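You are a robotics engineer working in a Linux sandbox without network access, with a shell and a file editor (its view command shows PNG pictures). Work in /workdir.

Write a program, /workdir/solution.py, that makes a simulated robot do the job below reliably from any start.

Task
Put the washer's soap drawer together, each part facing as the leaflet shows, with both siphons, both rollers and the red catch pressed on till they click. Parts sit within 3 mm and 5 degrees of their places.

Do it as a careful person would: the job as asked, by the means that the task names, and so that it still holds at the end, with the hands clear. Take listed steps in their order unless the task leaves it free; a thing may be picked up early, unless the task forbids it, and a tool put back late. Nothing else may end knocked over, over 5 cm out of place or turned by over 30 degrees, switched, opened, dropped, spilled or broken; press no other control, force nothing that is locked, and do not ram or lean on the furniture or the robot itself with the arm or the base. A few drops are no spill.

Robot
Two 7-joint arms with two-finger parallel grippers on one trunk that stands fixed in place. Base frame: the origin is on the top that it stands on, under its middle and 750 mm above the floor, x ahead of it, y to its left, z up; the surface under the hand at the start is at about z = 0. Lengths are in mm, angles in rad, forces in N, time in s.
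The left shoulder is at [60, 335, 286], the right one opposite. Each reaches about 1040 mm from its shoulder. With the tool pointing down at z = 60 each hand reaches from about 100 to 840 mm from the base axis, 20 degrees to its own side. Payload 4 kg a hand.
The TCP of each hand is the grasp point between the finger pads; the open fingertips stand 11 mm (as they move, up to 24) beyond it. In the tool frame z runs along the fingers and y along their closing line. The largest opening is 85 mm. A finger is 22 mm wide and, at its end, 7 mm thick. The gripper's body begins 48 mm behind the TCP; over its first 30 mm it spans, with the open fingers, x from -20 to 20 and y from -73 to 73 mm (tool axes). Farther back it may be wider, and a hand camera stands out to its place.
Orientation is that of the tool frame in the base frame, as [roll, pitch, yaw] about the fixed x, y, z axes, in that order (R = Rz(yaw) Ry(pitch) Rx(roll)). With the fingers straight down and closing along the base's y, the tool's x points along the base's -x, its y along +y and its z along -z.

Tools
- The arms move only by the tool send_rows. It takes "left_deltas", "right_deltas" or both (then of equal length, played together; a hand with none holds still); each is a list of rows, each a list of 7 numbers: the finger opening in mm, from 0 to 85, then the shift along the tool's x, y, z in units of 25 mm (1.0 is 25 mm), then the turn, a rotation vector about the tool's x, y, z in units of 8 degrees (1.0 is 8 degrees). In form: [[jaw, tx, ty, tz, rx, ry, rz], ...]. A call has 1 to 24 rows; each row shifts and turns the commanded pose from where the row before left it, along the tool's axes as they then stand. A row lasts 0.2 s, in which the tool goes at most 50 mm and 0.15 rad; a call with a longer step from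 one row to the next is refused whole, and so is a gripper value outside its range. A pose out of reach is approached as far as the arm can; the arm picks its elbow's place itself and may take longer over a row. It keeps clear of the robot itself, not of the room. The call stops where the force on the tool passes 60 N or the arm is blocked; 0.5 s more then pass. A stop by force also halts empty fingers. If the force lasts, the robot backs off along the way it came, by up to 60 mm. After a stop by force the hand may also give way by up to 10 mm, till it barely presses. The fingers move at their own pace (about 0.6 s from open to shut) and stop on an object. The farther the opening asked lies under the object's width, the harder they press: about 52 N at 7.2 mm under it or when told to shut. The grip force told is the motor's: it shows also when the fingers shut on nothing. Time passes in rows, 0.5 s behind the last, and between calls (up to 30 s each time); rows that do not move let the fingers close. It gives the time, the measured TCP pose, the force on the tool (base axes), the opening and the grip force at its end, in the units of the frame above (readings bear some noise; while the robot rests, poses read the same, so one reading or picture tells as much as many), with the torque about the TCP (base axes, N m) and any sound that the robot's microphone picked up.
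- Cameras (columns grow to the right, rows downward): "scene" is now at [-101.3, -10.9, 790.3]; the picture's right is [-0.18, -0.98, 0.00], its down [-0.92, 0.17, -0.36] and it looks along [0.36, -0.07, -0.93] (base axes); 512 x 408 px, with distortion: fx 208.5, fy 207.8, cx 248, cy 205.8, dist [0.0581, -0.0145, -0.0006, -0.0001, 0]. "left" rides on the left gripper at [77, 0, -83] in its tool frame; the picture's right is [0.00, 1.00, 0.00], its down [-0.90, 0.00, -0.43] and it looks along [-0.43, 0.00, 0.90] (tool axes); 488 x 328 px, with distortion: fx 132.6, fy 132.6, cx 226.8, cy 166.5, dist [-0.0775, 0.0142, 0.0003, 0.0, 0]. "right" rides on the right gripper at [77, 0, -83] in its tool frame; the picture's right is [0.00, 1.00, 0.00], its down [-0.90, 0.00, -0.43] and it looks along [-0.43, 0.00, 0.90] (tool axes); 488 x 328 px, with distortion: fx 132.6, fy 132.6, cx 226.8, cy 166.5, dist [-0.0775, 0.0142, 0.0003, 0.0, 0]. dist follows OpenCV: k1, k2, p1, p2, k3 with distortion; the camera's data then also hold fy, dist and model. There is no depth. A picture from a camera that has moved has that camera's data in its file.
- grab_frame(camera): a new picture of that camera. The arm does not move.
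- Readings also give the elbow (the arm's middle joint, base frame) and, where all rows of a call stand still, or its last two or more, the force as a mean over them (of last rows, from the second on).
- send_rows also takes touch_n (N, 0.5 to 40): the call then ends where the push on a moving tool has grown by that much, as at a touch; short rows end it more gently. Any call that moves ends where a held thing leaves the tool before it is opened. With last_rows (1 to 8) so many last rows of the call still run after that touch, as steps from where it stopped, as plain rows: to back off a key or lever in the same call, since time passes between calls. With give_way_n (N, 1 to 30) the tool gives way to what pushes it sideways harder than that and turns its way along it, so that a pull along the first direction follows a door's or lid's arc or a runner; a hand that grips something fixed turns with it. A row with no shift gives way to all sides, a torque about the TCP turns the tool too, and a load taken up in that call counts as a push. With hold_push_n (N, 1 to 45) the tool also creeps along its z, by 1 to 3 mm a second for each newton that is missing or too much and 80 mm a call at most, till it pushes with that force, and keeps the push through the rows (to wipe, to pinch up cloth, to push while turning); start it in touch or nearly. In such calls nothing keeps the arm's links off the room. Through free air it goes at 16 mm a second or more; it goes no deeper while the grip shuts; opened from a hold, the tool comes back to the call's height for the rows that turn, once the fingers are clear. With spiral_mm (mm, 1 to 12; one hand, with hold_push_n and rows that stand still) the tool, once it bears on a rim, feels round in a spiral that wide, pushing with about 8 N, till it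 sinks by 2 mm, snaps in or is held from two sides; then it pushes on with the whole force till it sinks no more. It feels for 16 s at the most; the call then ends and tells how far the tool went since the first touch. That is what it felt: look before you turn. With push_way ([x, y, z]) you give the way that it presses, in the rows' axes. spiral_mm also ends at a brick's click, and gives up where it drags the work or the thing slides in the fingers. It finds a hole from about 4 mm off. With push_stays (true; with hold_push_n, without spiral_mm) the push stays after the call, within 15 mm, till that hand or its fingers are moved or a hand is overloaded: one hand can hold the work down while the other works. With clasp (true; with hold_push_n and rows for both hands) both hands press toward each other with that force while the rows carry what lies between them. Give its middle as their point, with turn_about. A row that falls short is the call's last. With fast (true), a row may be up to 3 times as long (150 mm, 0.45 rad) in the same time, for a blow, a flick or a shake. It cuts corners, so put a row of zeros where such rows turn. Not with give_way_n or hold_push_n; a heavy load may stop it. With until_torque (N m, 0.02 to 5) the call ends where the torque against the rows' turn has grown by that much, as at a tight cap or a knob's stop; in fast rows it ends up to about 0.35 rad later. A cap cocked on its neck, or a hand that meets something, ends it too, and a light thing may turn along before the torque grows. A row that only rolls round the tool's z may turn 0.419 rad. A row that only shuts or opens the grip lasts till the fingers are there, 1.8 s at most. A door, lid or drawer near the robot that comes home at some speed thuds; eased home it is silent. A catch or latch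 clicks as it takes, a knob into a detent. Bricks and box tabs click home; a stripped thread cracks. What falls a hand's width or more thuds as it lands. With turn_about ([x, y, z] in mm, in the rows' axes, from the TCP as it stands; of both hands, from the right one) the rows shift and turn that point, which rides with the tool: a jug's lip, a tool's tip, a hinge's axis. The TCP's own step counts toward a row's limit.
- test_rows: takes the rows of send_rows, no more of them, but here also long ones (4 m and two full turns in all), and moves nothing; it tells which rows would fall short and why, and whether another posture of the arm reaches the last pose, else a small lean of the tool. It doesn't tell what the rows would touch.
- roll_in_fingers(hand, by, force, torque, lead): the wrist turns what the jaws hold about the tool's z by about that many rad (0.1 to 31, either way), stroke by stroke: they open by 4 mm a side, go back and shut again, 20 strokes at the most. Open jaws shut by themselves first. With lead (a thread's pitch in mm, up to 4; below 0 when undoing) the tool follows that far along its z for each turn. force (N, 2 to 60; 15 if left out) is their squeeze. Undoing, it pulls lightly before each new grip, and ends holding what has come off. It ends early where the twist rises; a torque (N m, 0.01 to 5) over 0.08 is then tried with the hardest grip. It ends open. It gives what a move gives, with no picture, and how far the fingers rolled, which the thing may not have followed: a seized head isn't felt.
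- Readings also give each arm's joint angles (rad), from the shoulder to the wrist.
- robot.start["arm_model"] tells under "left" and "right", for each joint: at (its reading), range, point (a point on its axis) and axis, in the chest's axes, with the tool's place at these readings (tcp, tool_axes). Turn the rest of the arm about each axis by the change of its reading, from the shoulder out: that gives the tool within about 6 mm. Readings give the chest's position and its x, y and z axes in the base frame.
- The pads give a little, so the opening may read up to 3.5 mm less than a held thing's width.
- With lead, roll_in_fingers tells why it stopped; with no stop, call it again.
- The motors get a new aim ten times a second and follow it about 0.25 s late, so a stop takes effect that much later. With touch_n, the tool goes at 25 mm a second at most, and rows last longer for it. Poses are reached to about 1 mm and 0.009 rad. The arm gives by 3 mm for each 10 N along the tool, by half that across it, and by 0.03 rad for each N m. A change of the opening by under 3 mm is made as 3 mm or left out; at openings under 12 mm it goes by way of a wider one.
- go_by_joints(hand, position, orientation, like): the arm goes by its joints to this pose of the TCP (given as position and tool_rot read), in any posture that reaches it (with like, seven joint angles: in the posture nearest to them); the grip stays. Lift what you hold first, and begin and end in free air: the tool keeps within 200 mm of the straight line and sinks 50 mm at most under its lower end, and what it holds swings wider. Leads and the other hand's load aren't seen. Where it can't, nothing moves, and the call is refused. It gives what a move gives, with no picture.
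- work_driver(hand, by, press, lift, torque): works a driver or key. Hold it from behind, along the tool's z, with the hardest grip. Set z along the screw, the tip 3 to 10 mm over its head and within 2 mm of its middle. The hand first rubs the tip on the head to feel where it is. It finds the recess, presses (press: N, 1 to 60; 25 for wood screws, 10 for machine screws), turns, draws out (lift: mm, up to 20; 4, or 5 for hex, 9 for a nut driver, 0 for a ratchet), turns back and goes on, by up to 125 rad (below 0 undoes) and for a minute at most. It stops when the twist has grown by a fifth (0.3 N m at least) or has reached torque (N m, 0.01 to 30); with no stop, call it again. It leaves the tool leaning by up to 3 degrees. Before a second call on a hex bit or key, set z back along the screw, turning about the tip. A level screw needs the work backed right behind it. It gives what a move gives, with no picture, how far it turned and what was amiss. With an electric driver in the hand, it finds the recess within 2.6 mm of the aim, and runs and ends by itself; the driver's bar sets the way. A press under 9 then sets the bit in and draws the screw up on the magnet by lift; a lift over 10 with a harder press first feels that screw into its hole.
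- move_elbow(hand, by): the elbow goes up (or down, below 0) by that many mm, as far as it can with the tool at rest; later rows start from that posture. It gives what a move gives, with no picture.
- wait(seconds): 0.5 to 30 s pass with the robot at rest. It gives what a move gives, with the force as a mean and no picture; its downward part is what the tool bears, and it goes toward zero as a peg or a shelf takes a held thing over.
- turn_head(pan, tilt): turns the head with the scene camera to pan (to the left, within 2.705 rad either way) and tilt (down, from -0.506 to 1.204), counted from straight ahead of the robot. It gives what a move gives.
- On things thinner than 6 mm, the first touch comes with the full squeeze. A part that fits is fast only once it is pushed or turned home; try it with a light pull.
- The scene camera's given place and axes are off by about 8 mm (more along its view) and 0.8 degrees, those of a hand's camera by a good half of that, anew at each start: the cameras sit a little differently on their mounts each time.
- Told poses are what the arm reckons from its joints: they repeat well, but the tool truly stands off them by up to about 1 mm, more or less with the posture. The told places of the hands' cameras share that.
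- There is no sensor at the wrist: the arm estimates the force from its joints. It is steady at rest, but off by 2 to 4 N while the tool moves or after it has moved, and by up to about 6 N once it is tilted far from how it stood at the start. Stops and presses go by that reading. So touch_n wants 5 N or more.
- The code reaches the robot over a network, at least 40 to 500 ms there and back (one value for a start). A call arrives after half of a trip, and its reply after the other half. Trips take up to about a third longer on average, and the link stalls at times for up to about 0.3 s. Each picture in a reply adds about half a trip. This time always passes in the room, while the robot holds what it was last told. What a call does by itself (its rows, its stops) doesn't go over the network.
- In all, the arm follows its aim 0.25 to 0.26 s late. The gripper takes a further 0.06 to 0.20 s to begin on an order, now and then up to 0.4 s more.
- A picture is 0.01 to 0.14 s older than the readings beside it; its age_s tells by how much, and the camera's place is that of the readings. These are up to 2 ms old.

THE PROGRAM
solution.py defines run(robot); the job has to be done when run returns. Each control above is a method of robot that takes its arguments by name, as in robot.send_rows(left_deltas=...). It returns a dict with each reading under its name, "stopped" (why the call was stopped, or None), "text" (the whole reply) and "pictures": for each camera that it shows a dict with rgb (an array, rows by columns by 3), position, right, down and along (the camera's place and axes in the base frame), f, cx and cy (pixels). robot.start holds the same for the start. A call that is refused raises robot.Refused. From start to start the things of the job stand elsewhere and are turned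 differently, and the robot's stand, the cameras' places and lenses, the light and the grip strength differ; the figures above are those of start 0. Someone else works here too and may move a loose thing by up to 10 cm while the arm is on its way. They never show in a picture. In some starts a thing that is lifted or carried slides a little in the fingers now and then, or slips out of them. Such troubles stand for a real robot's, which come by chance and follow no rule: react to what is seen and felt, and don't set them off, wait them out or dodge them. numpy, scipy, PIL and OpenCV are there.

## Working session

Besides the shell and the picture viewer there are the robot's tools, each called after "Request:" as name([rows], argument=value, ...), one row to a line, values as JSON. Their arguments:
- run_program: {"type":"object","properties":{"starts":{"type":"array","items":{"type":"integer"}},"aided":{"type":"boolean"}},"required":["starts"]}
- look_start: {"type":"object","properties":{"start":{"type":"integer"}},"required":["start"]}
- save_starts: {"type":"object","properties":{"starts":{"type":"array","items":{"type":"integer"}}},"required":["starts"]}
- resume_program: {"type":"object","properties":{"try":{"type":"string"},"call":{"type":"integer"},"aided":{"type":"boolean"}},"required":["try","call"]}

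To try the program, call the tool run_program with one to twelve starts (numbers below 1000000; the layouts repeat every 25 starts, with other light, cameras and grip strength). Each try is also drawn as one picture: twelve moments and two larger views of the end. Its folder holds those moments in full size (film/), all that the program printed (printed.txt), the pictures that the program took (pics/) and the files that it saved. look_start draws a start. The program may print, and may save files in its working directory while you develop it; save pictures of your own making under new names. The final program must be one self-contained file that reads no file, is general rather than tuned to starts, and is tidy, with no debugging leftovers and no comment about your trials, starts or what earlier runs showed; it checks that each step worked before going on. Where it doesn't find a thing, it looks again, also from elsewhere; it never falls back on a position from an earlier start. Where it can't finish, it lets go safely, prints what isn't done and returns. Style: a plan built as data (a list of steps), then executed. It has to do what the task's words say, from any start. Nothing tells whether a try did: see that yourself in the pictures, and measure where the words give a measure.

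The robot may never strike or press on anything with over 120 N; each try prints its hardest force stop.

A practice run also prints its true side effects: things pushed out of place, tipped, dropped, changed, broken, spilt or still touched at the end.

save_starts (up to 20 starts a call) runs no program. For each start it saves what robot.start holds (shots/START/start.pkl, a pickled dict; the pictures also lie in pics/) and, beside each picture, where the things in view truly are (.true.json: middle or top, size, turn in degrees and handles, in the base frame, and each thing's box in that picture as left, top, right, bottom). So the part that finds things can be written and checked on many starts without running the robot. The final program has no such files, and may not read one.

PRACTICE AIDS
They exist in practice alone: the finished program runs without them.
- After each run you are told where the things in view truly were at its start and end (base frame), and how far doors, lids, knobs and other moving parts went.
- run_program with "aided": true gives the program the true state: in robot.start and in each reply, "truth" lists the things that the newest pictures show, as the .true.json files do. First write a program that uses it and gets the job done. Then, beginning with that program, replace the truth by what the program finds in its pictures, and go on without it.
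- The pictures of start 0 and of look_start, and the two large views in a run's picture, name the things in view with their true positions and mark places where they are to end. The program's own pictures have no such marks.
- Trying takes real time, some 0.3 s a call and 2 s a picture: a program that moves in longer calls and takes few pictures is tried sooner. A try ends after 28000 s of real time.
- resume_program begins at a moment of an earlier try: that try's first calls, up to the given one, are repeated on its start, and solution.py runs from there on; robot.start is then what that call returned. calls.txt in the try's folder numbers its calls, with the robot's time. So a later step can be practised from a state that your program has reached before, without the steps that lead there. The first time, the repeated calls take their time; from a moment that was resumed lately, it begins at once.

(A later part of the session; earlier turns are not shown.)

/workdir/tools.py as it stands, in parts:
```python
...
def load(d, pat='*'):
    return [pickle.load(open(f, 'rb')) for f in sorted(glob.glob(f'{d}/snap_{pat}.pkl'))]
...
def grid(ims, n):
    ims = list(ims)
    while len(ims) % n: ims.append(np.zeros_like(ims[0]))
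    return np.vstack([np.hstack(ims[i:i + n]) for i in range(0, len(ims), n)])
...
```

```bash
cd /workdir && cat s_shape.py && cat s_see.py
```

```text
# ---------------------------------------------------------------- shapes

class Shape:
    """A rigid thing made of boxes (x0, x1, y0, y1, z0, z1) and upright rods (x, y, radius, z0, z1).

    Walls are boxes whose top is lighter than their sides; bores are circles (x, y, radius, z, facing).
    """

    def __init__(self, boxes=(), rods=(), walls=(), bores=(), spacing=3.0):
        blocks = np.array([*walls, *boxes], float).reshape(-1, 3, 2)
        self.low, self.high = blocks.min(2), blocks.max(2)
        self.rods = np.array(rods, float).reshape(-1, 5)
        self.spacing = spacing
        rows = [row for k in range(len(blocks)) for row in self._box_edges(k, k < len(walls))]
        for x, y, radius, z0, z1 in self.rods:
            rows += self._ring(x, y, radius, z0, -1, z1 - z0) + self._ring(x, y, radius, z1, 1, z1 - z0)
        rows = np.array(rows)
        point, side, cap = rows[:, :3], 0.2 * rows[:, 6:9], 0.2 * rows[:, 9:12]
        buried = np.any([self.gap(point + step) < 0 for step in (side + cap, side - cap, cap - side)], 0)
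        holes = [row for x, y, radius, z, facing in bores for row in self._ring(x, y, radius, z, facing, 99)]
        self.edges = np.array([*rows[~buried], *holes])
        self.points = self.edges[:, :3]
        self.middle = (self.points.min(0) + self.points.max(0)) / 2
        self.radius = np.linalg.norm(self.points - self.middle, axis=1).max()

    def _box_edges(self, k, light_top):
        """Rows of: point, direction, the two faces' normals, those faces' widths, light-top flag."""
        low, size, axes = self.low[k], self.high[k] - self.low[k], np.eye(3)
        for along, u, v in ((0, 1, 2), (1, 0, 2), (2, 0, 1)):
            count = max(1, round(size[along] / self.spacing))
            for a, b, i in np.ndindex(2, 2, count):
                point = low + size * ((i + 0.5) / count * axes[along] + a * axes[u] + b * axes[v])
                yield np.r_[point, axes[along], (2 * a - 1) * axes[u], (2 * b - 1) * axes[v],
                            size[v], size[u], light_top and v == 2 and b]

    def _ring(self, x, y, radius, z, facing, height):
        angles = np.linspace(0, 2 * np.pi, max(8, round(9 * radius / self.spacing)), endpoint=False)
        return [np.r_[x + radius * c, y + radius * s, z, -s, c, 0, c, s, 0, 0, 0, facing, height, 2 * radius, 0]
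                for c, s in zip(np.cos(angles), np.sin(angles))]

    def gap(self, points):
        """Distance of points from the surface, below 0 inside."""
        points = points[..., None, :]
        over = np.maximum(self.low - points, points - self.high)
        x, y, radius, z0, z1 = self.rods.T
        rod = np.stack([np.hypot(points[..., 0] - x, points[..., 1] - y) - radius,
                        np.maximum(z0 - points[..., 2], points[..., 2] - z1)], -1)
        gaps = [np.linalg.norm(np.maximum(part, 0), axis=-1) + np.minimum(part.max(-1), 0) for part in (over, rod)]
        return np.concatenate(gaps, -1).min(-1)

    def hides(self, points, eye, grow=-0.1):
        """Whether the shape lies between each point and the eye."""
        ray = eye - points
        ray = np.where(np.abs(ray) < 1e-6, 1e-6, ray)
        enter, leave = np.zeros((len(points), 1)), np.ones((len(points), 1))
        for axis in range(3):
            a = (self.low[:, axis] - grow - points[:, axis, None]) / ray[:, axis, None]
            b = (self.high[:, axis] + grow - points[:, axis, None]) / ray[:, axis, None]
            enter, leave = np.maximum(enter, np.minimum(a, b)), np.minimum(leave, np.maximum(a, b))
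        hidden = (leave > enter).any(1)
        for x, y, radius, z0, z1 in self.rods:
            offset = points[:, :2] - (x, y)
            square, half = (ray[:, :2] ** 2).sum(1), (offset * ray[:, :2]).sum(1)
            root = np.sqrt(np.maximum(half ** 2 - square * ((offset ** 2).sum(1) - (radius + grow) ** 2), 0))
            a, b = (z0 - grow - points[:, 2]) / ray[:, 2], (z1 + grow - points[:, 2]) / ray[:, 2]
            enter = np.maximum(np.maximum((-half - root) / square, np.minimum(a, b)), 0)
            hidden |= np.minimum(np.minimum((root - half) / square, np.maximum(a, b)), 1) > enter
        return hidden

    def outline(self, eye, focal):
        """Edge points that show from the eye: places, directions, outward normals and kinds.

        The kind is 1 on a contour, 0 on a crease, and 2 more at the light top of a wall.
        """
        edges = self.edges
        ray = eye - self.points
        scale = focal / (ray ** 2).sum(1)
        side, cap = (ray * edges[:, 6:9]).sum(1), (ray * edges[:, 9:12]).sum(1)
        side_px, cap_px = side * scale * edges[:, 12], cap * scale * edges[:, 13]
        contour = (side > 0) != (cap > 0)
        crease = (side_px > 3) & (cap_px > np.where(edges[:, 14] > 0, 1.2, 3))
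        keep = contour | crease
        outward = np.where((side > 0)[:, None] & contour[:, None], edges[:, 9:12], edges[:, 6:9])
        rows = [np.c_[edges[:, :6], outward, contour + 2 * edges[:, 14]][keep]]
        for x, y, radius, z0, z1 in self.rods:
            toward = eye[:2] - (x, y)
            if np.hypot(*toward) > 1.2 * radius:
                heights = np.arange(z0 + 1, z1, self.spacing / 1.5)
                for sign in (1, -1):
                    angle = np.arctan2(toward[1], toward[0]) + sign * np.arccos(radius / np.hypot(*toward))
                    c, s = np.cos(angle), np.sin(angle)
                    rows.append(np.array([[x + radius * c, y + radius * s, z, 0, 0, 1, c, s, 0, 1] for z in heights]))
        rows = np.concatenate(rows)
        rows = rows[~self.hides(rows[:, :3], eye)]
        return rows[:, :3], rows[:, 3:6], rows[:, 6:9], rows[:, 9].astype(int)


def fence(x0, x1, y0, y1, thick, z0, z1):
    return [(x0, x0 + thick, y0, y1, z0, z1), (x1 - thick, x1, y0, y1, z0, z1),
            (x0, x1, y0, y0 + thick, z0, z1), (x0, x1, y1 - thick, y1, z0, z1)]


def gate_shape(width):
    return Shape([(-width / 2, width / 2, -2, 2, 0, 55), (-13, 13, -2, 2, 55, 75)])


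def tip_reach(opening):
    """How far the fingertips stand beyond the TCP."""
    return 24 - 13 * (opening / 85) ** 2.5


@functools.lru_cache(maxsize=None)
def hand_shape(opening):
    """Fingers, links, gripper body and camera in the tool frame, for a whole number of mm of opening."""
    half, tip = opening / 2, tip_reach(opening)
    finger = [(11, half, half + 7, 37.5, 0), (8, half + 7, half + 14, 42, 14), (14, half, half + 22, 58, 37),
              (20, max(4, half - 14), half + 20, 90, 52), (12, half + 14, half + 36, 80, 42)]
    boxes = [(-wide, wide, side * inner, side * outer, tip - back, tip - front)
             for wide, inner, outer, back, front in finger for side in (1, -1)]
    boxes += [(-20, 20, -73, 73, -78, -48), (-38, 38, -42, 42, -150, -78)]
    return Shape(boxes, spacing=8)


CAMERA_HOUSING = Shape([(45, 100, -50, 50, -120, -66)], spacing=20)
TRUNK = Shape(rods=[(0, 0, 48, 0, 900), (60, 330, 50, 0, 340), (60, -330, 50, 0, 340)], spacing=25)

# The drawer's frame: origin under the middle of its box, y toward the rear, where the rollers go.
BODY = Shape(
    walls=[*fence(-90, 90, -110, 110, 3, 0, 60), (-22, -19, -110, 110, 0, 60), (33, 36, -110, 110, 0, 60),
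           (-19, 33, -1.5, 1.5, 0, 60), *fence(-15.8, 15.8, 113.1, 132.8, 2.1, 0, 60)],
    boxes=[(-90, 90, -110, 110, 0, 3), (-80, -56, 110, 140, 0, 46), (56, 80, 110, 140, 0, 46),
           (-78, -58, -132, -110, 0, 10), (58, 78, -132, -110, 0, 10)],
    rods=[(7, 54.25, 6, 3, 35), (7, -54.25, 4.7, 3, 35), (-68, 127, 3, 46, 57.5), (68, 127, 3, 46, 57.5),
          (-68, -122, 4, 10, 49), (68, -122, 4, 10, 49)],
    spacing=5)
SIPHON = Shape(rods=[(0, 0, 9.4, 0, 40)])
COVER = Shape([(-25.5, 25.5, -52, -43.2, 0, 4), (-25.5, 25.5, -20.2, 52, 0, 4), (-25.5, -15.9, -52, 52, 0, 4),
               (15.9, 25.5, -52, 52, 0, 4), (-5.8, 5.8, -12.8, 12.8, 4, 20)])
WIDE_GATE, NARROW_GATE = gate_shape(64), gate_shape(50)
ROLLER = Shape(rods=[(0, 0, 12, 0, 14)], bores=[(0, 0, 3.3, 14, 1), (0, 0, 3.3, 0, -1)], spacing=2.5)
CATCH = Shape([(-12, 12, -6, 6, 0, 30), (-9.2, 9.2, -21.6, -6, 25.5, 29.5)], spacing=2)
PANEL = Shape([(-105, 105, -28.7, -11.3, 0, 74)], [(x, 0, 8, 9, 50.3) for x in (-68, 68)],
              bores=[(x, 0, 4.3, 50.3, 1) for x in (-68, 68)], spacing=4)
TRAY = Shape([(-100, 100, -130, 130, 0, 4), *fence(-100, 100, -130, 130, 3, 0, 12)], spacing=6)
LEAFLET = Shape([(-210, 210, -3, 0, 0, 328)], spacing=10)
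LEAFLET_LEAN = turned("x", -36)


# ---------------------------------------------------------------- pictures and edge fitting

class Lens:
    """What is learnt about one hand camera: how it sits on its mount, and what it shows as white."""

    def __init__(self):
        self.mount = np.zeros(6)
        self.white = np.array([1.16, 1.0, 0.82])


class View:
    """One picture of a hand camera, with the hand's state at that time."""

    def __init__(self, picture, lens, tool, opening):
        self.rgb = np.asarray(picture["rgb"], np.float32)
        axes = np.stack([picture["right"], picture["down"], picture["along"]], 1)
        self.told = frame(picture["position"], Rotation.from_matrix(axes).as_matrix())
        self.focal = np.array([picture["f"], picture.get("fy", picture["f"])])
        self.centre = np.array([picture["cx"], picture["cy"]])
        self.dist = np.array(picture.get("dist", np.zeros(5)), float)
        self.lens, self.tool, self.opening = lens, tool, opening

    @property
    def pose(self):
        return self.told @ nudge(self.lens.mount)

    def pixels(self, points):
        """Pixel places of points given in the camera's frame."""
        depth = np.maximum(points[..., 2], 1e-3)
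        x, y = np.clip(points[..., 0] / depth, -3, 3), np.clip(points[..., 1] / depth, -3, 3)
        k1, k2, p1, p2, k3 = self.dist
        r2 = x * x + y * y
        radial = 1 + r2 * (k1 + r2 * (k2 + r2 * k3))
        bent = np.stack([x * radial + 2 * p1 * x * y + p2 * (r2 + 2 * x * x),
                         y * radial + p1 * (r2 + 2 * y * y) + 2 * p2 * x * y], -1)
        return bent * self.focal + self.centre

    def within(self, pixels, border=4):
        return ((pixels > border) & (pixels < np.array(self.rgb.shape[1::-1]) - 1 - border)).all(-1)

    def blockers(self, others=()):
        return [(hand_shape(round(self.opening)), self.tool), *others]

    def trace(self, shape, pose, others=()):
        """The shape's visible edge points: camera-frame places, pixels, pixel normals, slopes and kinds.

        A slope tells how many pixels the edge moves outward as its point moves by 1 mm along each camera axis.
        """
        camera = self.pose
        points, along, outward, kinds = shape.outline((inv(pose) @ camera)[:3, 3], self.focal[0])
        to_camera = inv(camera) @ pose
        seen = carry(to_camera, points)
        pixels = self.pixels(seen)
        keep = self.within(pixels) & (seen[:, 2] > 20) & (carry(pose, points)[:, 2] > -1.5)
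        for other, place in self.blockers(others):
            local = inv(place)
            keep[keep] = ~other.hides(carry(local @ pose, points[keep]), (local @ camera)[:3, 3], 0.8)
        seen, pixels, turn = seen[keep], pixels[keep], to_camera[:3, :3]
        along, outward = along[keep] @ turn.T, outward[keep] @ turn.T
        across = unit(np.cross(seen, along))
        across *= np.where((across * outward).sum(1) < 0, -1, 1)[:, None]
        tangent = unit(self.pixels(seen + 0.1 * along) - pixels)
        normals = tangent[:, ::-1] * (1, -1)
        gain = ((self.pixels(seen + 0.1 * across) - pixels) * normals).sum(1) / 0.1
        return seen, pixels, normals * np.sign(gain)[:, None], across * np.abs(gain)[:, None], kinds[keep]

    def sample(self, image, pixels, mode=cv2.INTER_LINEAR):
        return cv2.remap(image, pixels.astype(np.float32), None, mode, borderMode=cv2.BORDER_REPLICATE)

    def edges_near(self, pixels, normals, light_inside, window):
        """Offset (px, outward) and contrast of the likeliest edge within the window round each point."""
        step = 0.25 if window < 3 else 0.5
        lag = round(1 / step)
        offsets = np.arange(-window - 1, window + 1.01, step)
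        line = pixels[:, None] + offsets[:, None] * normals[:, None]
        aside = (normals[:, ::-1] * (1, -1))[:, None]
        profile = sum(self.sample(self.rgb, line + k * aside, cv2.INTER_CUBIC) for k in (-1.2, 0, 1.2)) / 3
        change = profile[:, lag:] - profile[:, :-lag]
        offsets = offsets[:-lag] + 0.5
        size = np.sqrt((change ** 2).sum(2))
        peaks = (size[:, 1:-1] >= size[:, :-2]) & (size[:, 1:-1] > size[:, 2:])
        peaks &= ~light_inside[:, None] | (change[:, 1:-1].sum(2) < 0)
        contrast = size / np.sqrt(profile.mean((1, 2)) + 10)[:, None]
        merit = peaks * np.minimum(contrast[:, 1:-1], 4) * np.exp(-0.5 * (offsets[1:-1] / (0.6 * window)) ** 2)
        rows, best = np.arange(len(pixels)), merit.argmax(1) + 1
        before, top, after = (size[rows, best + k] for k in (-1, 0, 1))
        fine = 0.5 * step * (before - after) / np.minimum(before - 2 * top + after, -1e-6)
        found = merit.max(1) > 0
        return np.where(found, offsets[best] + fine, 0), found * contrast[rows, best]


FREE = np.array([20.0, 20, 20, 20, 20, 20])
STANDING = np.array([20.0, 20, 0.05, 0.02, 0.02, 20])
MOUNT_SPREAD = np.array([5.0, 5, 5, 0.5, 0.5, 0.5])
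WIDE, NARROW = (8, 6, 5, 4, 3, 2, 1.5, 1.5), (3, 2, 1.5, 1.5)


def fit(shape, pose, views, spread, windows=NARROW, others=(), pivot=None, calibrate=False):
    """Moves a shape till its edges lie on those in the pictures; gives the pose and the share that matches.

    `spread` tells how far (mm, degrees) it may be off along and about the axes of `pivot`.
    With `calibrate`, the mount of the views' camera is fitted too.
    """
    pivot = pose @ frame(shape.middle) if pivot is None else pivot
    start, change, support = inv(pivot) @ pose, np.zeros(6), 0.0
    lens = views[0].lens
    spread = np.r_[spread, MOUNT_SPREAD if calibrate else np.full(6, 1e-4)]
    for window in windows:
        normal = np.diag(1 / spread ** 2)
        pull = -normal @ np.r_[change, lens.mount * calibrate]
        matched = count = 0
        for view in views:
            seen, pixels, normals, slopes, kinds = view.trace(shape, pose, others)
            if len(seen) < 4:
                continue
            offsets, contrast = view.edges_near(pixels, normals, kinds > 1, window)
            weights = np.clip(contrast / 0.5 - 0.8, 0, 1) / (1 + (offsets / (0.3 * window)) ** 2)
            to_pivot = inv(pivot @ nudge(change)) @ view.pose
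            local = slopes @ to_pivot[:3, :3].T
            rows = np.c_[local, np.radians(np.cross(carry(to_pivot, seen), local)),
                         -slopes, -np.radians(np.cross(seen, slopes))]
            normal += (rows * weights[:, None]).T @ rows
            pull += rows.T @ (weights * offsets)
            matched += ((contrast > 0.55) & (np.abs(offsets) < 0.8)).sum()
            count += len(seen)
        step = np.linalg.solve(normal, pull)
        change = change + step[:6]
        if calibrate:
            lens.mount = lens.mount + step[6:]
        pose, support = pivot @ nudge(change) @ start, matched / max(count, 12)
    return pose, support
```

```bash
cd /workdir && cat lib0.py main.py tools.py t1.py tab.py; ls runs; cat shots/0/pics/000_scene.true.json | head -150
```

```text
import numpy as np, cv2, pickle, time
from scipy.spatial.transform import Rotation as Rot
def rpy(r): return Rot.from_euler('xyz', r).as_matrix()
def Rz(a): return Rot.from_euler('z', a, degrees=True).as_matrix()
def Ry(a): return Rot.from_euler('y', a, degrees=True).as_matrix()
def Rx(a): return Rot.from_euler('x', a, degrees=True).as_matrix()
DOWN = np.diag([-1., 1., -1.])
CAM_AT = np.array([77., 0, -83])
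CAM_AX = np.array([[0, 1, 0], [-.9023, 0, -.4312], [-.4312, 0, .9023]]).T
class Bot:
    def __init__(s, robot):
        s.r = robot; s.last = dict(robot.start); s.n = 0
        s.jaw = {h: min(85., robot.start[h + '_width']) for h in ('left', 'right')}
    def pose(s, h):
        return np.array(s.last[h + '_position'], float), rpy(s.last[h + '_tool_rot'])
    def take(s, r):
        s.last.update(r); return r
    def rows(s, h, p, R, jaw, step=40., turn=0.14, start=None):
        p0, R0 = start or s.pose(h)
        rv = Rot.from_matrix(R0.T @ R).as_rotvec()
        n = int(max(1, np.ceil(np.linalg.norm(p - p0) / step), np.ceil(np.linalg.norm(rv) / turn)))
        out = []
        for i in range(n):
            Ri = R0 @ Rot.from_rotvec(rv * i / n).as_matrix()
            out.append([float(jaw), *map(float, Ri.T @ (p - p0) / n / 25), *map(float, np.degrees(rv / n) / 8)])
        return out
    def go(s, h, p, R=None, jaw=None, step=40., **kw):
        if jaw is not None: s.jaw[h] = jaw
        if R is None: R = s.pose(h)[1]
        p = np.array(p, float)
        rows = s.rows(h, p, R, s.jaw[h], step)
        for i in range(0, len(rows), 24):
            r = s.take(s.r.send_rows(**{h + '_deltas': rows[i:i + 24]}, **kw))
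            if r['stopped']: print('STOP', r['stopped']); break
        p1, R1 = s.pose(h)
        if np.linalg.norm(p1 - p) > 3 or getattr(s, 'loud', 0): print(h, 'go', p.round(1), 'err', (p1 - p).round(1), np.degrees(Rot.from_matrix(R1 @ R.T).as_rotvec()).round(1), 'F', r[h + '_contact_force'], 'w', r[h + '_width'], 't', r['time_s'], list(r.get('pictures', {})))
        return r
    def snap(s, h, tag=''):
        r = s.take(s.r.grab_frame(camera=h))
        d = dict(r['pictures'][h]); d['reply'] = {k: v for k, v in r.items() if k != 'pictures'}; d['hand'] = h
        pickle.dump(d, open(f'snap_{s.n:03d}_{tag}.pkl', 'wb')); s.n += 1
        return d
    def turnto(s, h, p, yaw, tilt=0, jaw=None):
        y0 = s.__dict__.setdefault('yaw', {}).get(h, 0)
        n = int(np.ceil(abs(yaw - y0) / 120)) or 1
        p0 = s.pose(h)[0]
        for i in range(1, n + 1):
            s.go(h, p0 + (np.array(p) - p0) * i / n, Rz(y0 + (yaw - y0) * i / n) @ Ry(-tilt * (i == n)) @ DOWN, jaw)
        s.yaw[h] = yaw
def truth(robot):
    T = {}
    for t in robot.start['truth']:
        n = t['name'] + ('2' if t['name'] in T else '')
        if 'yaw' in t: T[n] = (np.array(t['centre']), t['yaw'])
    return T
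def run(robot):
    np.set_printoptions(suppress=True,precision=2,linewidth=150)
    d=robot.start; b=Bot(robot)
    C={h:Chain(d['arm_model'][h],frame(d['chest position'],np.array(d['chest axes']).T)) for h in HANDS}
    def J(h,x,y,z,yaw,tilt=0,sw=0,say=True):
        T=flat(x,y,z,yaw)@turned('y',-tilt)@POINTING_DOWN; q=C[h].inverse(T,sw)[0]
        if np.isnan(q).any(): print('no ik',x,y,z); return
        t0=b.last['time_s']
        try: r=b.take(robot.go_by_joints(hand=h,position=list(map(float,T[:3,3])),orientation=list(map(float,Rotation.from_matrix(T[:3,:3]).as_euler('xyz'))),like=list(map(float,q))))
        except robot.Refused as e: print('refused',(x,y,z,yaw,tilt),q,e); return
        extra={k:v for k,v in r.items() if not k.startswith(('left_','right_','chest','head','text','truth','time','pict'))}
        print(h,(x,y,z,yaw,tilt),'dt',round(r['time_s']-t0,1),'q',q,'dq',np.array(r[h+'_joint angles'])-q,'err',b.pose(h)[0]-T[:3,3],extra)
        return r
    J('right',250,-600,300,100)
    J('left',330,250,200,180)
    J('left',308,-125,200,60)
    J('left',308,-125,200,-90,sw=.5)
    J('left',308,-125,200,-100,sw=-.5)
    J('left',300,-300,200,120)
    J('left',308,-125,200,180)
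    for w in (85,60,40,25,12,0):
        b.take(robot.send_rows(left_deltas=[[w,0,0,0,0,0,0]])); print(w,b.last['left_width'],b.last['left_grip_force'],b.last['time_s'])
        b.snap('left',f'w{w}')
    b.jaw['left']=30
    J('left',240,310,120,175,tilt=12); 
    J('left',200,320,120,175,tilt=20); 
    J('left',200,320,70,175,tilt=20); 
    J('left',180,320,70,175,tilt=25); 
    J('left',160,320,70,175,tilt=30); 
    J('left',200,320,150,175,tilt=20); 
    J('left',200,100,150,120,tilt=0); 
    J('left',140,80,100,120,tilt=0); 
    J('left',100,70,100,180,tilt=0); 
    J('left',79,61,60,200,tilt=0); 
    J('left',79,61,50,215,tilt=10); 
    J('left',200,100,200,120,tilt=0); 
    J('left',640,-60,100,180,tilt=0); 
import numpy as np, cv2, pickle, glob
def load(d, pat='*'):
    return [pickle.load(open(f, 'rb')) for f in sorted(glob.glob(f'{d}/snap_{pat}.pkl'))]
def proj(c, P):
    P = np.asarray(P, float) - c['position']
    x, y, z = P @ c['right'], P @ c['down'], P @ c['along']
    x = x / z; y = y / z; k1, k2, p1, p2, k3 = c['dist']; r2 = x * x + y * y
    g = 1 + k1 * r2 + k2 * r2 * r2
    xd = x * g + 2 * p1 * x * y + p2 * (r2 + 2 * x * x); yd = y * g + p1 * (r2 + 2 * y * y) + 2 * p2 * x * y
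    return np.stack([c['f'] * xd + c['cx'], c['fy'] * yd + c['cy']], -1)
def rect(c, o, u, v, w, h, s):
    a, b = np.meshgrid((np.arange(int(w * s)) + .5) / s - w / 2, (np.arange(int(h * s)) + .5) / s - h / 2)
    P = np.asarray(o) + a[..., None] * np.asarray(u) + b[..., None] * np.asarray(v)
    q = proj(c, P).astype(np.float32)
    return cv2.remap(c['rgb'][:, :, ::-1], q[..., 0], q[..., 1], cv2.INTER_CUBIC)
def grid(ims, n):
    ims = list(ims)
    while len(ims) % n: ims.append(np.zeros_like(ims[0]))
    return np.vstack([np.hstack(ims[i:i + n]) for i in range(0, len(ims), n)])
def Rz(a):
    a = np.radians(a); return np.array([[np.cos(a), -np.sin(a), 0], [np.sin(a), np.cos(a), 0], [0, 0, 1]])
def ruled(im, w, h, s, step=10, o=(0, 0)):
    im = im.copy()
    for x in range(int(np.ceil((o[0] - w / 2) / step)) * step, int(o[0] + w / 2) + 1, step):
        u = int((x - o[0] + w / 2) * s); cv2.line(im, (u, 0), (u, 8), (0, 255, 0))
        if x % (2 * step) == 0: cv2.putText(im, str(x), (u - 10, 20), 0, .35, (0, 255, 0))
        for y in range(int(np.ceil((o[1] - h / 2) / step)) * step, int(o[1] + h / 2) + 1, step):
            v = int((o[1] + h / 2 - y) * s)
            if 0 <= v < im.shape[0] and 0 <= u < im.shape[1]: im[v:v + 2, u:u + 2] = (0, 255, 0)
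    for y in range(int(np.ceil((o[1] - h / 2) / step)) * step, int(o[1] + h / 2) + 1, step):
        v = int((o[1] + h / 2 - y) * s); cv2.line(im, (0, v), (8, v), (0, 255, 0))
        if y % (2 * step) == 0: cv2.putText(im, str(y), (10, v + 4), 0, .35, (0, 255, 0))
    return im
exec(open('s_kin.py').read()+open('s_shape.py').read()+open('s_see.py').read())
import tools,time
np.set_printoptions(suppress=True,precision=2,linewidth=150)
CAM=frame((77.4,0,-82.7),np.array([[0, 1, 0], [-.9023, 0, -.4312], [-.4312, 0, .9023]]).T)
L=Lens()
def mk(s):
    v=View(s,L,None,85); v.tool=v.told@inv(CAM); return v
V=[mk(s) for s in tools.load('runs/007_start1')]
t=time.time(); p,s=fit(BODY,flat(309,-121,0,164),[V[i] for i in (0,7,17,24)],STANDING,(8,8,6,6,5,4,3,2,1.5,1.5),calibrate=True); print(p[:3,3],yaw_of(p),s,L.mount,time.time()-t)
p,s=fit(BODY,p,V,STANDING,NARROW,calibrate=True); print(p[:3,3],yaw_of(p),s,L.mount)
print(np.array([np.r_[apart(p,(r:=fit(BODY,p,[v],STANDING))[0])[[0,1,5]],r[1]] for v in V]).T)
import json,glob,sys,collections
T=collections.defaultdict(list)
for s in range(12,25):
    seen=set()
    for c in ('scene','left','right'):
      d=json.load(open(f'shots/{s}/pics/000_{c}.true.json'))
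      for t in d['things']:
        k=(t['name'],tuple(t.get('centre',[])))
        if k in seen: continue
        seen.add(k)
        T[t['name']].append((s,t))
for n,l in T.items():
    print(n)
    for s,t in l:
        print('  ',s,t.get('centre'),t.get('yaw'),t.get('tilt'),t.get('foot_top_z'),{k:v for k,v in t.items() if k not in('name','centre','size','yaw','tilt','foot_top_z','box')})
002_start1
004_start0
005_start20
006_start0
007_start1
008_start1
008_start24
009_start1
{"time_s": 0.0, "things": [{"name": "soap drawer body", "centre": [260.0, -134.0, 30.0], "size": [180.0, 272.0, 60.0], "yaw": -107.0, "tilt": 0, "foot_top_z": [0.0, 60.0], "box": [239, 157, 290, 226]}, {"name": "softener cover", "centre": [344.0, 235.0, 22.0], "size": [51.0, 104.0, 20.0], "yaw": 180.0, "tilt": 0, "foot_top_z": [12.0, 32.0], "box": [159, 182, 186, 197]}, {"name": "bleach cover", "centre": [193.0, 165.0, 19.0], "size": [51.0, 104.0, 20.0], "yaw": -103.0, "tilt": 20, "foot_top_z": [0.0, 38.0], "box": [184, 207, 201, 235]}, {"name": "wide gate", "centre": [420.0, 186.0, 42.0], "size": [64.0, 4.0, 75.0], "yaw": -100.0, "tilt": 0, "foot_top_z": [4.0, 79.0], "box": [172, 163, 190, 172]}, {"name": "narrow gate", "centre": [436.0, 276.0, 42.0], "size": [50.0, 4.0, 75.0], "yaw": -100.0, "tilt": 0, "foot_top_z": [4.0, 79.0], "box": [150, 163, 166, 173]}, {"name": "drawer front panel", "centre": [316.0, -466.0, 41.0], "size": [210.0, 37.0, 74.0], "yaw": -11.0, "tilt": 0, "foot_top_z": [4.0, 78.0], "box": [331, 135, 354, 188]}, {"name": "softener siphon", "centre": [235.0, 221.0, 24.0], "size": [19.0, 19.0, 40.0], "yaw": -100.0, "tilt": 0, "foot_top_z": [4.0, 44.0], "box": [173, 208, 181, 217]}, {"name": "bleach siphon", "centre": [251.0, 309.0, 24.0], "size": [19.0, 19.0, 40.0], "yaw": -100.0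, "tilt": 0, "foot_top_z": [4.0, 44.0], "box": [149, 209, 158, 217]}, {"name": "glide roller", "centre": [284.0, -388.0, 11.0], "size": [24.0, 24.0, 14.0], "yaw": -5.0, "tilt": 0, "foot_top_z": [4.0, 18.0], "box": [319, 172, 326, 179]}, {"name": "glide roller", "centre": [329.0, -376.0, 11.0], "size": [24.0, 24.0, 14.0], "yaw": -101.0, "tilt": 0, "foot_top_z": [4.0, 18.0], "box": [313, 164, 320, 170]}, {"name": "release catch", "centre": [405.0, -391.0, 19.0], "size": [24.0, 28.0, 30.0], "yaw": -101.0, "tilt": 0, "foot_top_z": [4.0, 34.0], "box": [311, 146, 319, 152]}, {"name": "soap drawer leaflet", "centre": [585.0, -100.0, 133.0], "size": [420.0, 193.0, 265.0], "yaw": -90.0, "tilt": 0, "foot_top_z": [0.0, 265.0], "box": [180, 58, 293, 157]}, {"name": "soap drawer trim tray", "centre": [323.0, -431.0, 6.0], "size": [200.0, 260.0, 12.0], "yaw": -101.0, "tilt": 0, "foot_top_z": [0.0, 12.0], "box": [302, 140, 357, 195]}, {"name": "soap drawer insert tray", "centre": [332.0, 249.0, 10.0], "size": [200.0, 260.0, 20.0], "yaw": -100.0, "tilt": 0, "foot_top_z": [0.0, 20.0], "box": [139, 165, 197, 225]}]}
```

View /workdir/start0/pics/000_scene.png

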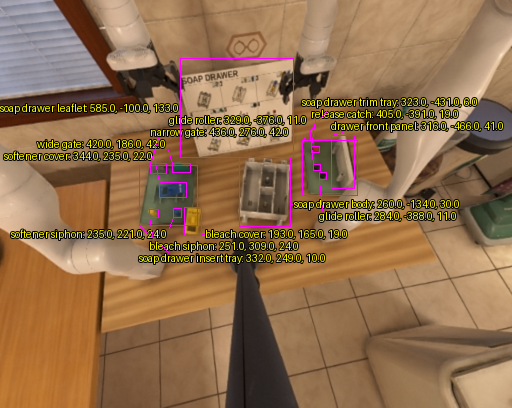

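```bash
cd /workdir && ls runs/* | head -80; cat runs/009_start1/printed.txt | head -60; python - <<'E'
import pickle
d=pickle.load(open('shots/0/start.pkl','rb'))
print(d['text'][:3000]); print(d.keys())
print(d['arm_model']['left'])
E
```

```text
runs/002_start1:
pics

runs/004_start0:
calls.txt
film
film.png
pics
printed.txt
snap_000_leaf.pkl
snap_001_leaf.pkl
snap_002_leaf.pkl
snap_003_leaf.pkl
snap_004_leaf.pkl
snap_005_leaf.pkl
snap_006_leaf.pkl
snap_007_leaf.pkl
snap_008_leaf.pkl
snap_009_leaf.pkl
solution.py

runs/005_start20:
calls.txt
film
film.png
pics
printed.txt
snap_000_leaf.pkl
snap_001_leaf.pkl
snap_002_leaf.pkl
snap_003_leaf.pkl
snap_004_leaf.pkl
snap_005_leaf.pkl
snap_006_leaf.pkl
snap_007_leaf.pkl
snap_008_leaf.pkl
solution.py

runs/006_start0:
calls.txt
film
film.png
pics
printed.txt
snap_000_leaf.pkl
snap_001_leaf.pkl
snap_002_leaf.pkl
snap_003_leaf.pkl
snap_004_leaf.pkl
snap_005_leaf.pkl
snap_006_leaf.pkl
snap_007_leaf.pkl
snap_008_leaf.pkl
solution.py

runs/007_start1:
calls.txt
film
film.png
pics
printed.txt
snap_000_b180.pkl
snap_001_b180.pkl
snap_002_b180.pkl
snap_003_b180.pkl
snap_004_b180.pkl
snap_005_b180.pkl
snap_006_b180.pkl
snap_007_b270.pkl
snap_008_b270.pkl
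snap_009_b270.pkl
snap_010_b270.pkl
snap_011_b270.pkl
snap_012_b270.pkl
snap_013_b270.pkl
snap_014_b270t.pkl
snap_015_b270t.pkl
snap_016_b270t.pkl
snap_017_b0.pkl
snap_018_b0.pkl
right (250, -600, 300, 100, 0) dt 9.1 q [-0.96  0.07  0.    1.81 -0.    1.26 -0.43] dq [-0.07  0.01 -0.08 -0.01  0.01  0.   -0.01] err [ 0.3 -0.1  0.2] {'stopped': None}
left (330, 250, 200, 180, 0) dt 8.6 q [ 0.28  0.08  0.    2.16  0.    0.9  -0.28] dq [ 0.05 -0.    0.06  0.   -0.01 -0.    0.01] err [ 0.4  0.  -0.6] {'stopped': None}
left (308, -125, 200, 60, 0) dt 4.5 q [1.07 0.58 0.   1.41 0.   1.15 1.02] dq [-0.02  0.   -0.03 -0.01  0.02  0.01 -0.01] err [ 0.2 -0.3  0.2] {'stopped': None}
left (308, -125, 200, -90, 0) dt 10.6 q [ 1.36  0.61  0.5   1.42 -0.3   1.19 -2.4 ] dq [ 0.02  0.    0.03  0.   -0.02  0.    0.02] err [ 0.2 -0.4  0.5] {'stopped': None}
left (308, -125, 200, -100, 0) dt 3.2 q [ 0.78  0.64 -0.5   1.4   0.31  1.19 -2.71] dq [ 0.02 -0.01  0.04 -0.   -0.03 -0.    0.02] err [ 0.3 -0.4  0.4] {'stopped': None}
left (300, -300, 200, 120, 0) dt 8.0 q [ 1.2   1.03  0.    0.53  0.    1.59 -0.16] dq [-0.01  0.01 -0.04 -0.02  0.04  0.01 -0.01] err [ 0.2 -0.5 -0.1] {'stopped': None}
left (308, -125, 200, 180, 0) dt 3.4 q [ 1.07  0.58  0.    1.41  0.    1.15 -1.07] dq [ 0.01 -0.    0.01  0.01 -0.01 -0.01  0.  ] err [0.3 0.  0.1] {'stopped': None}
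85 85.1 0.1 48.2
60 60.5 0.0 49.5
40 40.5 0.1 50.6
25 25.3 0.0 52.0
12 12.4 0.2 53.3
0 0.0 36.5 54.4
left (240, 310, 120, 175, 12) dt 3.9 q [ 0.1   0.22  0.    2.41 -0.    0.72 -0.01] dq [-0.   -0.    0.    0.   -0.   -0.    0.01] err [-0.3  0.4 -0.4] {'stopped': None}
left (200, 320, 120, 175, 20) dt 1.1 q [0.07 0.26 0.   2.43 0.01 0.81 0.01] dq [ 0.01  0.    0.01  0.   -0.   -0.    0.  ] err [-0.1 -0.1 -0.6] {'stopped': None}
left (200, 320, 70, 175, 20) dt 1.4 q [0.07 0.43 0.   2.49 0.01 0.57 0.01] dq [ 0.01  0.    0.01 -0.   -0.01  0.    0.01] err [ 0.  -0.4  0.2] {'stopped': None}
left (180, 320, 70, 175, 25) dt 0.9 q [0.08 0.48 0.   2.48 0.01 0.62 0.  ] dq [ 0.    0.    0.01  0.   -0.01 -0.    0.01] err [-0.2  0.1 -0.5] {'stopped': None}
left (160, 320, 70, 175, 30) dt 0.9 q [0.09 0.53 0.   2.48 0.   0.66 0.  ] dq [-0.   -0.    0.01 -0.   -0.01  0.    0.01] err [-0.2  0.   0.1] {'stopped': None}
left (200, 320, 150, 175, 20) dt 1.7 q [0.07 0.17 0.   2.38 0.01 0.95 0.01] dq [ 0.    0.    0.01  0.   -0.   -0.    0.  ] err [-0.2  0.2 -0.1] {'stopped': None}
left (200, 100, 150, 120, 0) dt 3.1 q [1.02 0.16 0.   2.28 0.   0.69 0.03] dq [-0.08  0.01 -0.09 -0.    0.02 -0.   -0.02] err [ 0.1 -0.5 -0.5] {'stopped': None}
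left (140, 80, 100, 120, 0) dt 1.5 q [ 1.26  0.29  0.    2.38  0.    0.47 -0.21] dq [ 0.01  0.    0.02 -0.   -0.01 -0.    0.01] err [ 0.1 -0.3 -0.1] {'stopped': None}
left (100, 70, 100, 180, 0) dt 4.2 q [ 1.41  0.29  0.    2.38  0.    0.47 -1.41] dq [-0.01 -0.   -0.02 -0.    0.01  0.   -0.01] err [-0.4 -0.4  0.1] {'stopped': None}
left (79, 61, 60, 200, 0) dt 2.0 q [ 1.5   0.43  0.    2.41 -0.    0.31 -1.85] dq [ 0.02 -0.    0.03  0.   -0.04 -0.01  0.05] err [ 0.7  0.1 -0.3] {'stopped': None}
left (79, 61, 50, 215, 10) dt 3.3 q [ 1.31  0.46  0.    2.49 -0.9   0.21 -1.04] dq [ 0.    0.    0.   -0.    0.02  0.   -0.01] err [ 0.1 -0.2 -0.2] {'stopped': None}
left (200, 100, 200, 120, 0) dt 3.8 q [1.02 0.06 0.   2.19 0.   0.9  0.03] dq [-0.04  0.   -0.03 -0.   -0.    0.    0.  ] err [ 0.4 -0.1  0.2] {'stopped': None}
left (640, -60, 100, 180, 0) dt 4.4 q [ 0.59  1.17  0.    0.53  0.    1.44 -0.59] dq [ 0.05 -0.13 -0.02  0.11 -0.01  0.07  0.04] err [-59.9 -16.7  56.4] {'stopped': 'stopped (left hand): the force on the tool passed its limit at 68 N (the readings are from after the stop); the commanded pose is now the measured one', 'stops so far': '1, the hardest at 68 N', 'stopped (left hand)': 'the force on the tool passed its limit at 68 N (the readings are from after the stop); the commanded pose is now the measured one'}
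time_s: 0.0
left_position: [437.7, 141.2, 345.3]
left_tool_rot: [3.142, 0.0, 3.142]
left_contact_force: [0.0, 0.0, 0.0]
left_wrist_torque: [0.0, 0.0, 0.0]
left_width: 85.2
left_grip_force: 0.1
left_joint angles: [0.08, 0.309, -0.534, 1.412, 0.155, 1.463, 2.532]
left_elbow: [185.1, 325.9, 687.9]
right_position: [463.5, -283.5, 256.4]
right_tool_rot: [-3.14, 0.002, -3.14]
right_contact_force: [0.0, 0.0, 0.0]
right_wrist_torque: [0.0, 0.0, 0.0]
right_width: 85.2
right_grip_force: 0.0
right_joint angles: [-0.721, 0.73, -1.477, 1.667, 0.735, 1.436, 2.297]
right_elbow: [260.0, -520.0, 604.0]
chest position: [-0.2, 0.1, 285.9]
chest axes: [[1.0, -0.0004, 0.0], [0.0004, 1.0, 0.0], [0.0, 0.0, 1.0]]
head pan, tilt: [-0.183, 1.201]
dict_keys(['stopped', 'text', 'time_s', 'left_position', 'left_tool_rot', 'left_contact_force', 'left_wrist_torque', 'left_width', 'left_grip_force', 'left_joint angles', 'left_elbow', 'right_position', 'right_tool_rot', 'right_contact_force', 'right_wrist_torque', 'right_width', 'right_grip_force', 'right_joint angles', 'right_elbow', 'chest position', 'chest axes', 'head pan, tilt', 'pictures', 'arm_model'])
{'at': [0.08081, 0.30857, -0.53337, 1.41215, 0.15568, 1.46189, 2.5316], 'range': [[-3.05433, 3.05433], [-2.19911, 2.19911], [-3.05433, 3.05433], [0.03491, 2.53073], [-3.05433, 3.05433], [-2.04204, 2.04204], [-3.05433, 3.05433]], 'point': [[60.0, 330.0, -128.3], [60.4, 335.4, 0.0], [124.6, 336.6, 200.5], [184.8, 326.2, 401.9], [351.1, 202.2, 380.5], [437.3, 141.7, 369.1], [437.3, 141.5, 201.6]], 'axis': [[0.0, 0.0, -1.0], [0.0806, 0.9967, 0.0], [0.3027, -0.0245, 0.9528], [0.5523, 0.8192, -0.1544], [0.8148, -0.5696, -0.1076], [0.5729, 0.8196, -0.0003], [0.0007, -0.0009, -1.0]], 'slides': [False, False, False, False, False, False, False], 'tcp': [437.4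, 141.3, 59.6], 'tool_axes': [[-1.0, 0.0002, -0.0007], [0.0002, 1.0, -0.0009], [0.0007, -0.0009, -1.0]]}
```

```bash
cd /workdir && python - <<'E'
import cv2,tools,numpy as np
ims=[]
for s in range(25):
    im=cv2.imread(f'shots/{s}/pics/000_scene.png'); im=cv2.resize(im,(384,306),interpolation=cv2.INTER_AREA); cv2.putText(im,str(s),(5,25),0,.9,(0,255,0),2); ims.append(im)
cv2.imwrite('v/a.png',tools.grid(ims,5))
ims=[cv2.resize(cv2.imread(f'shots/{s}/pics/000_{c}.png'),(640,440)) for s in (13,4) for c in ('scene','left','right')]
cv2.imwrite('v/b.png',tools.grid(ims,3))
E
```

```text
(no output)
```

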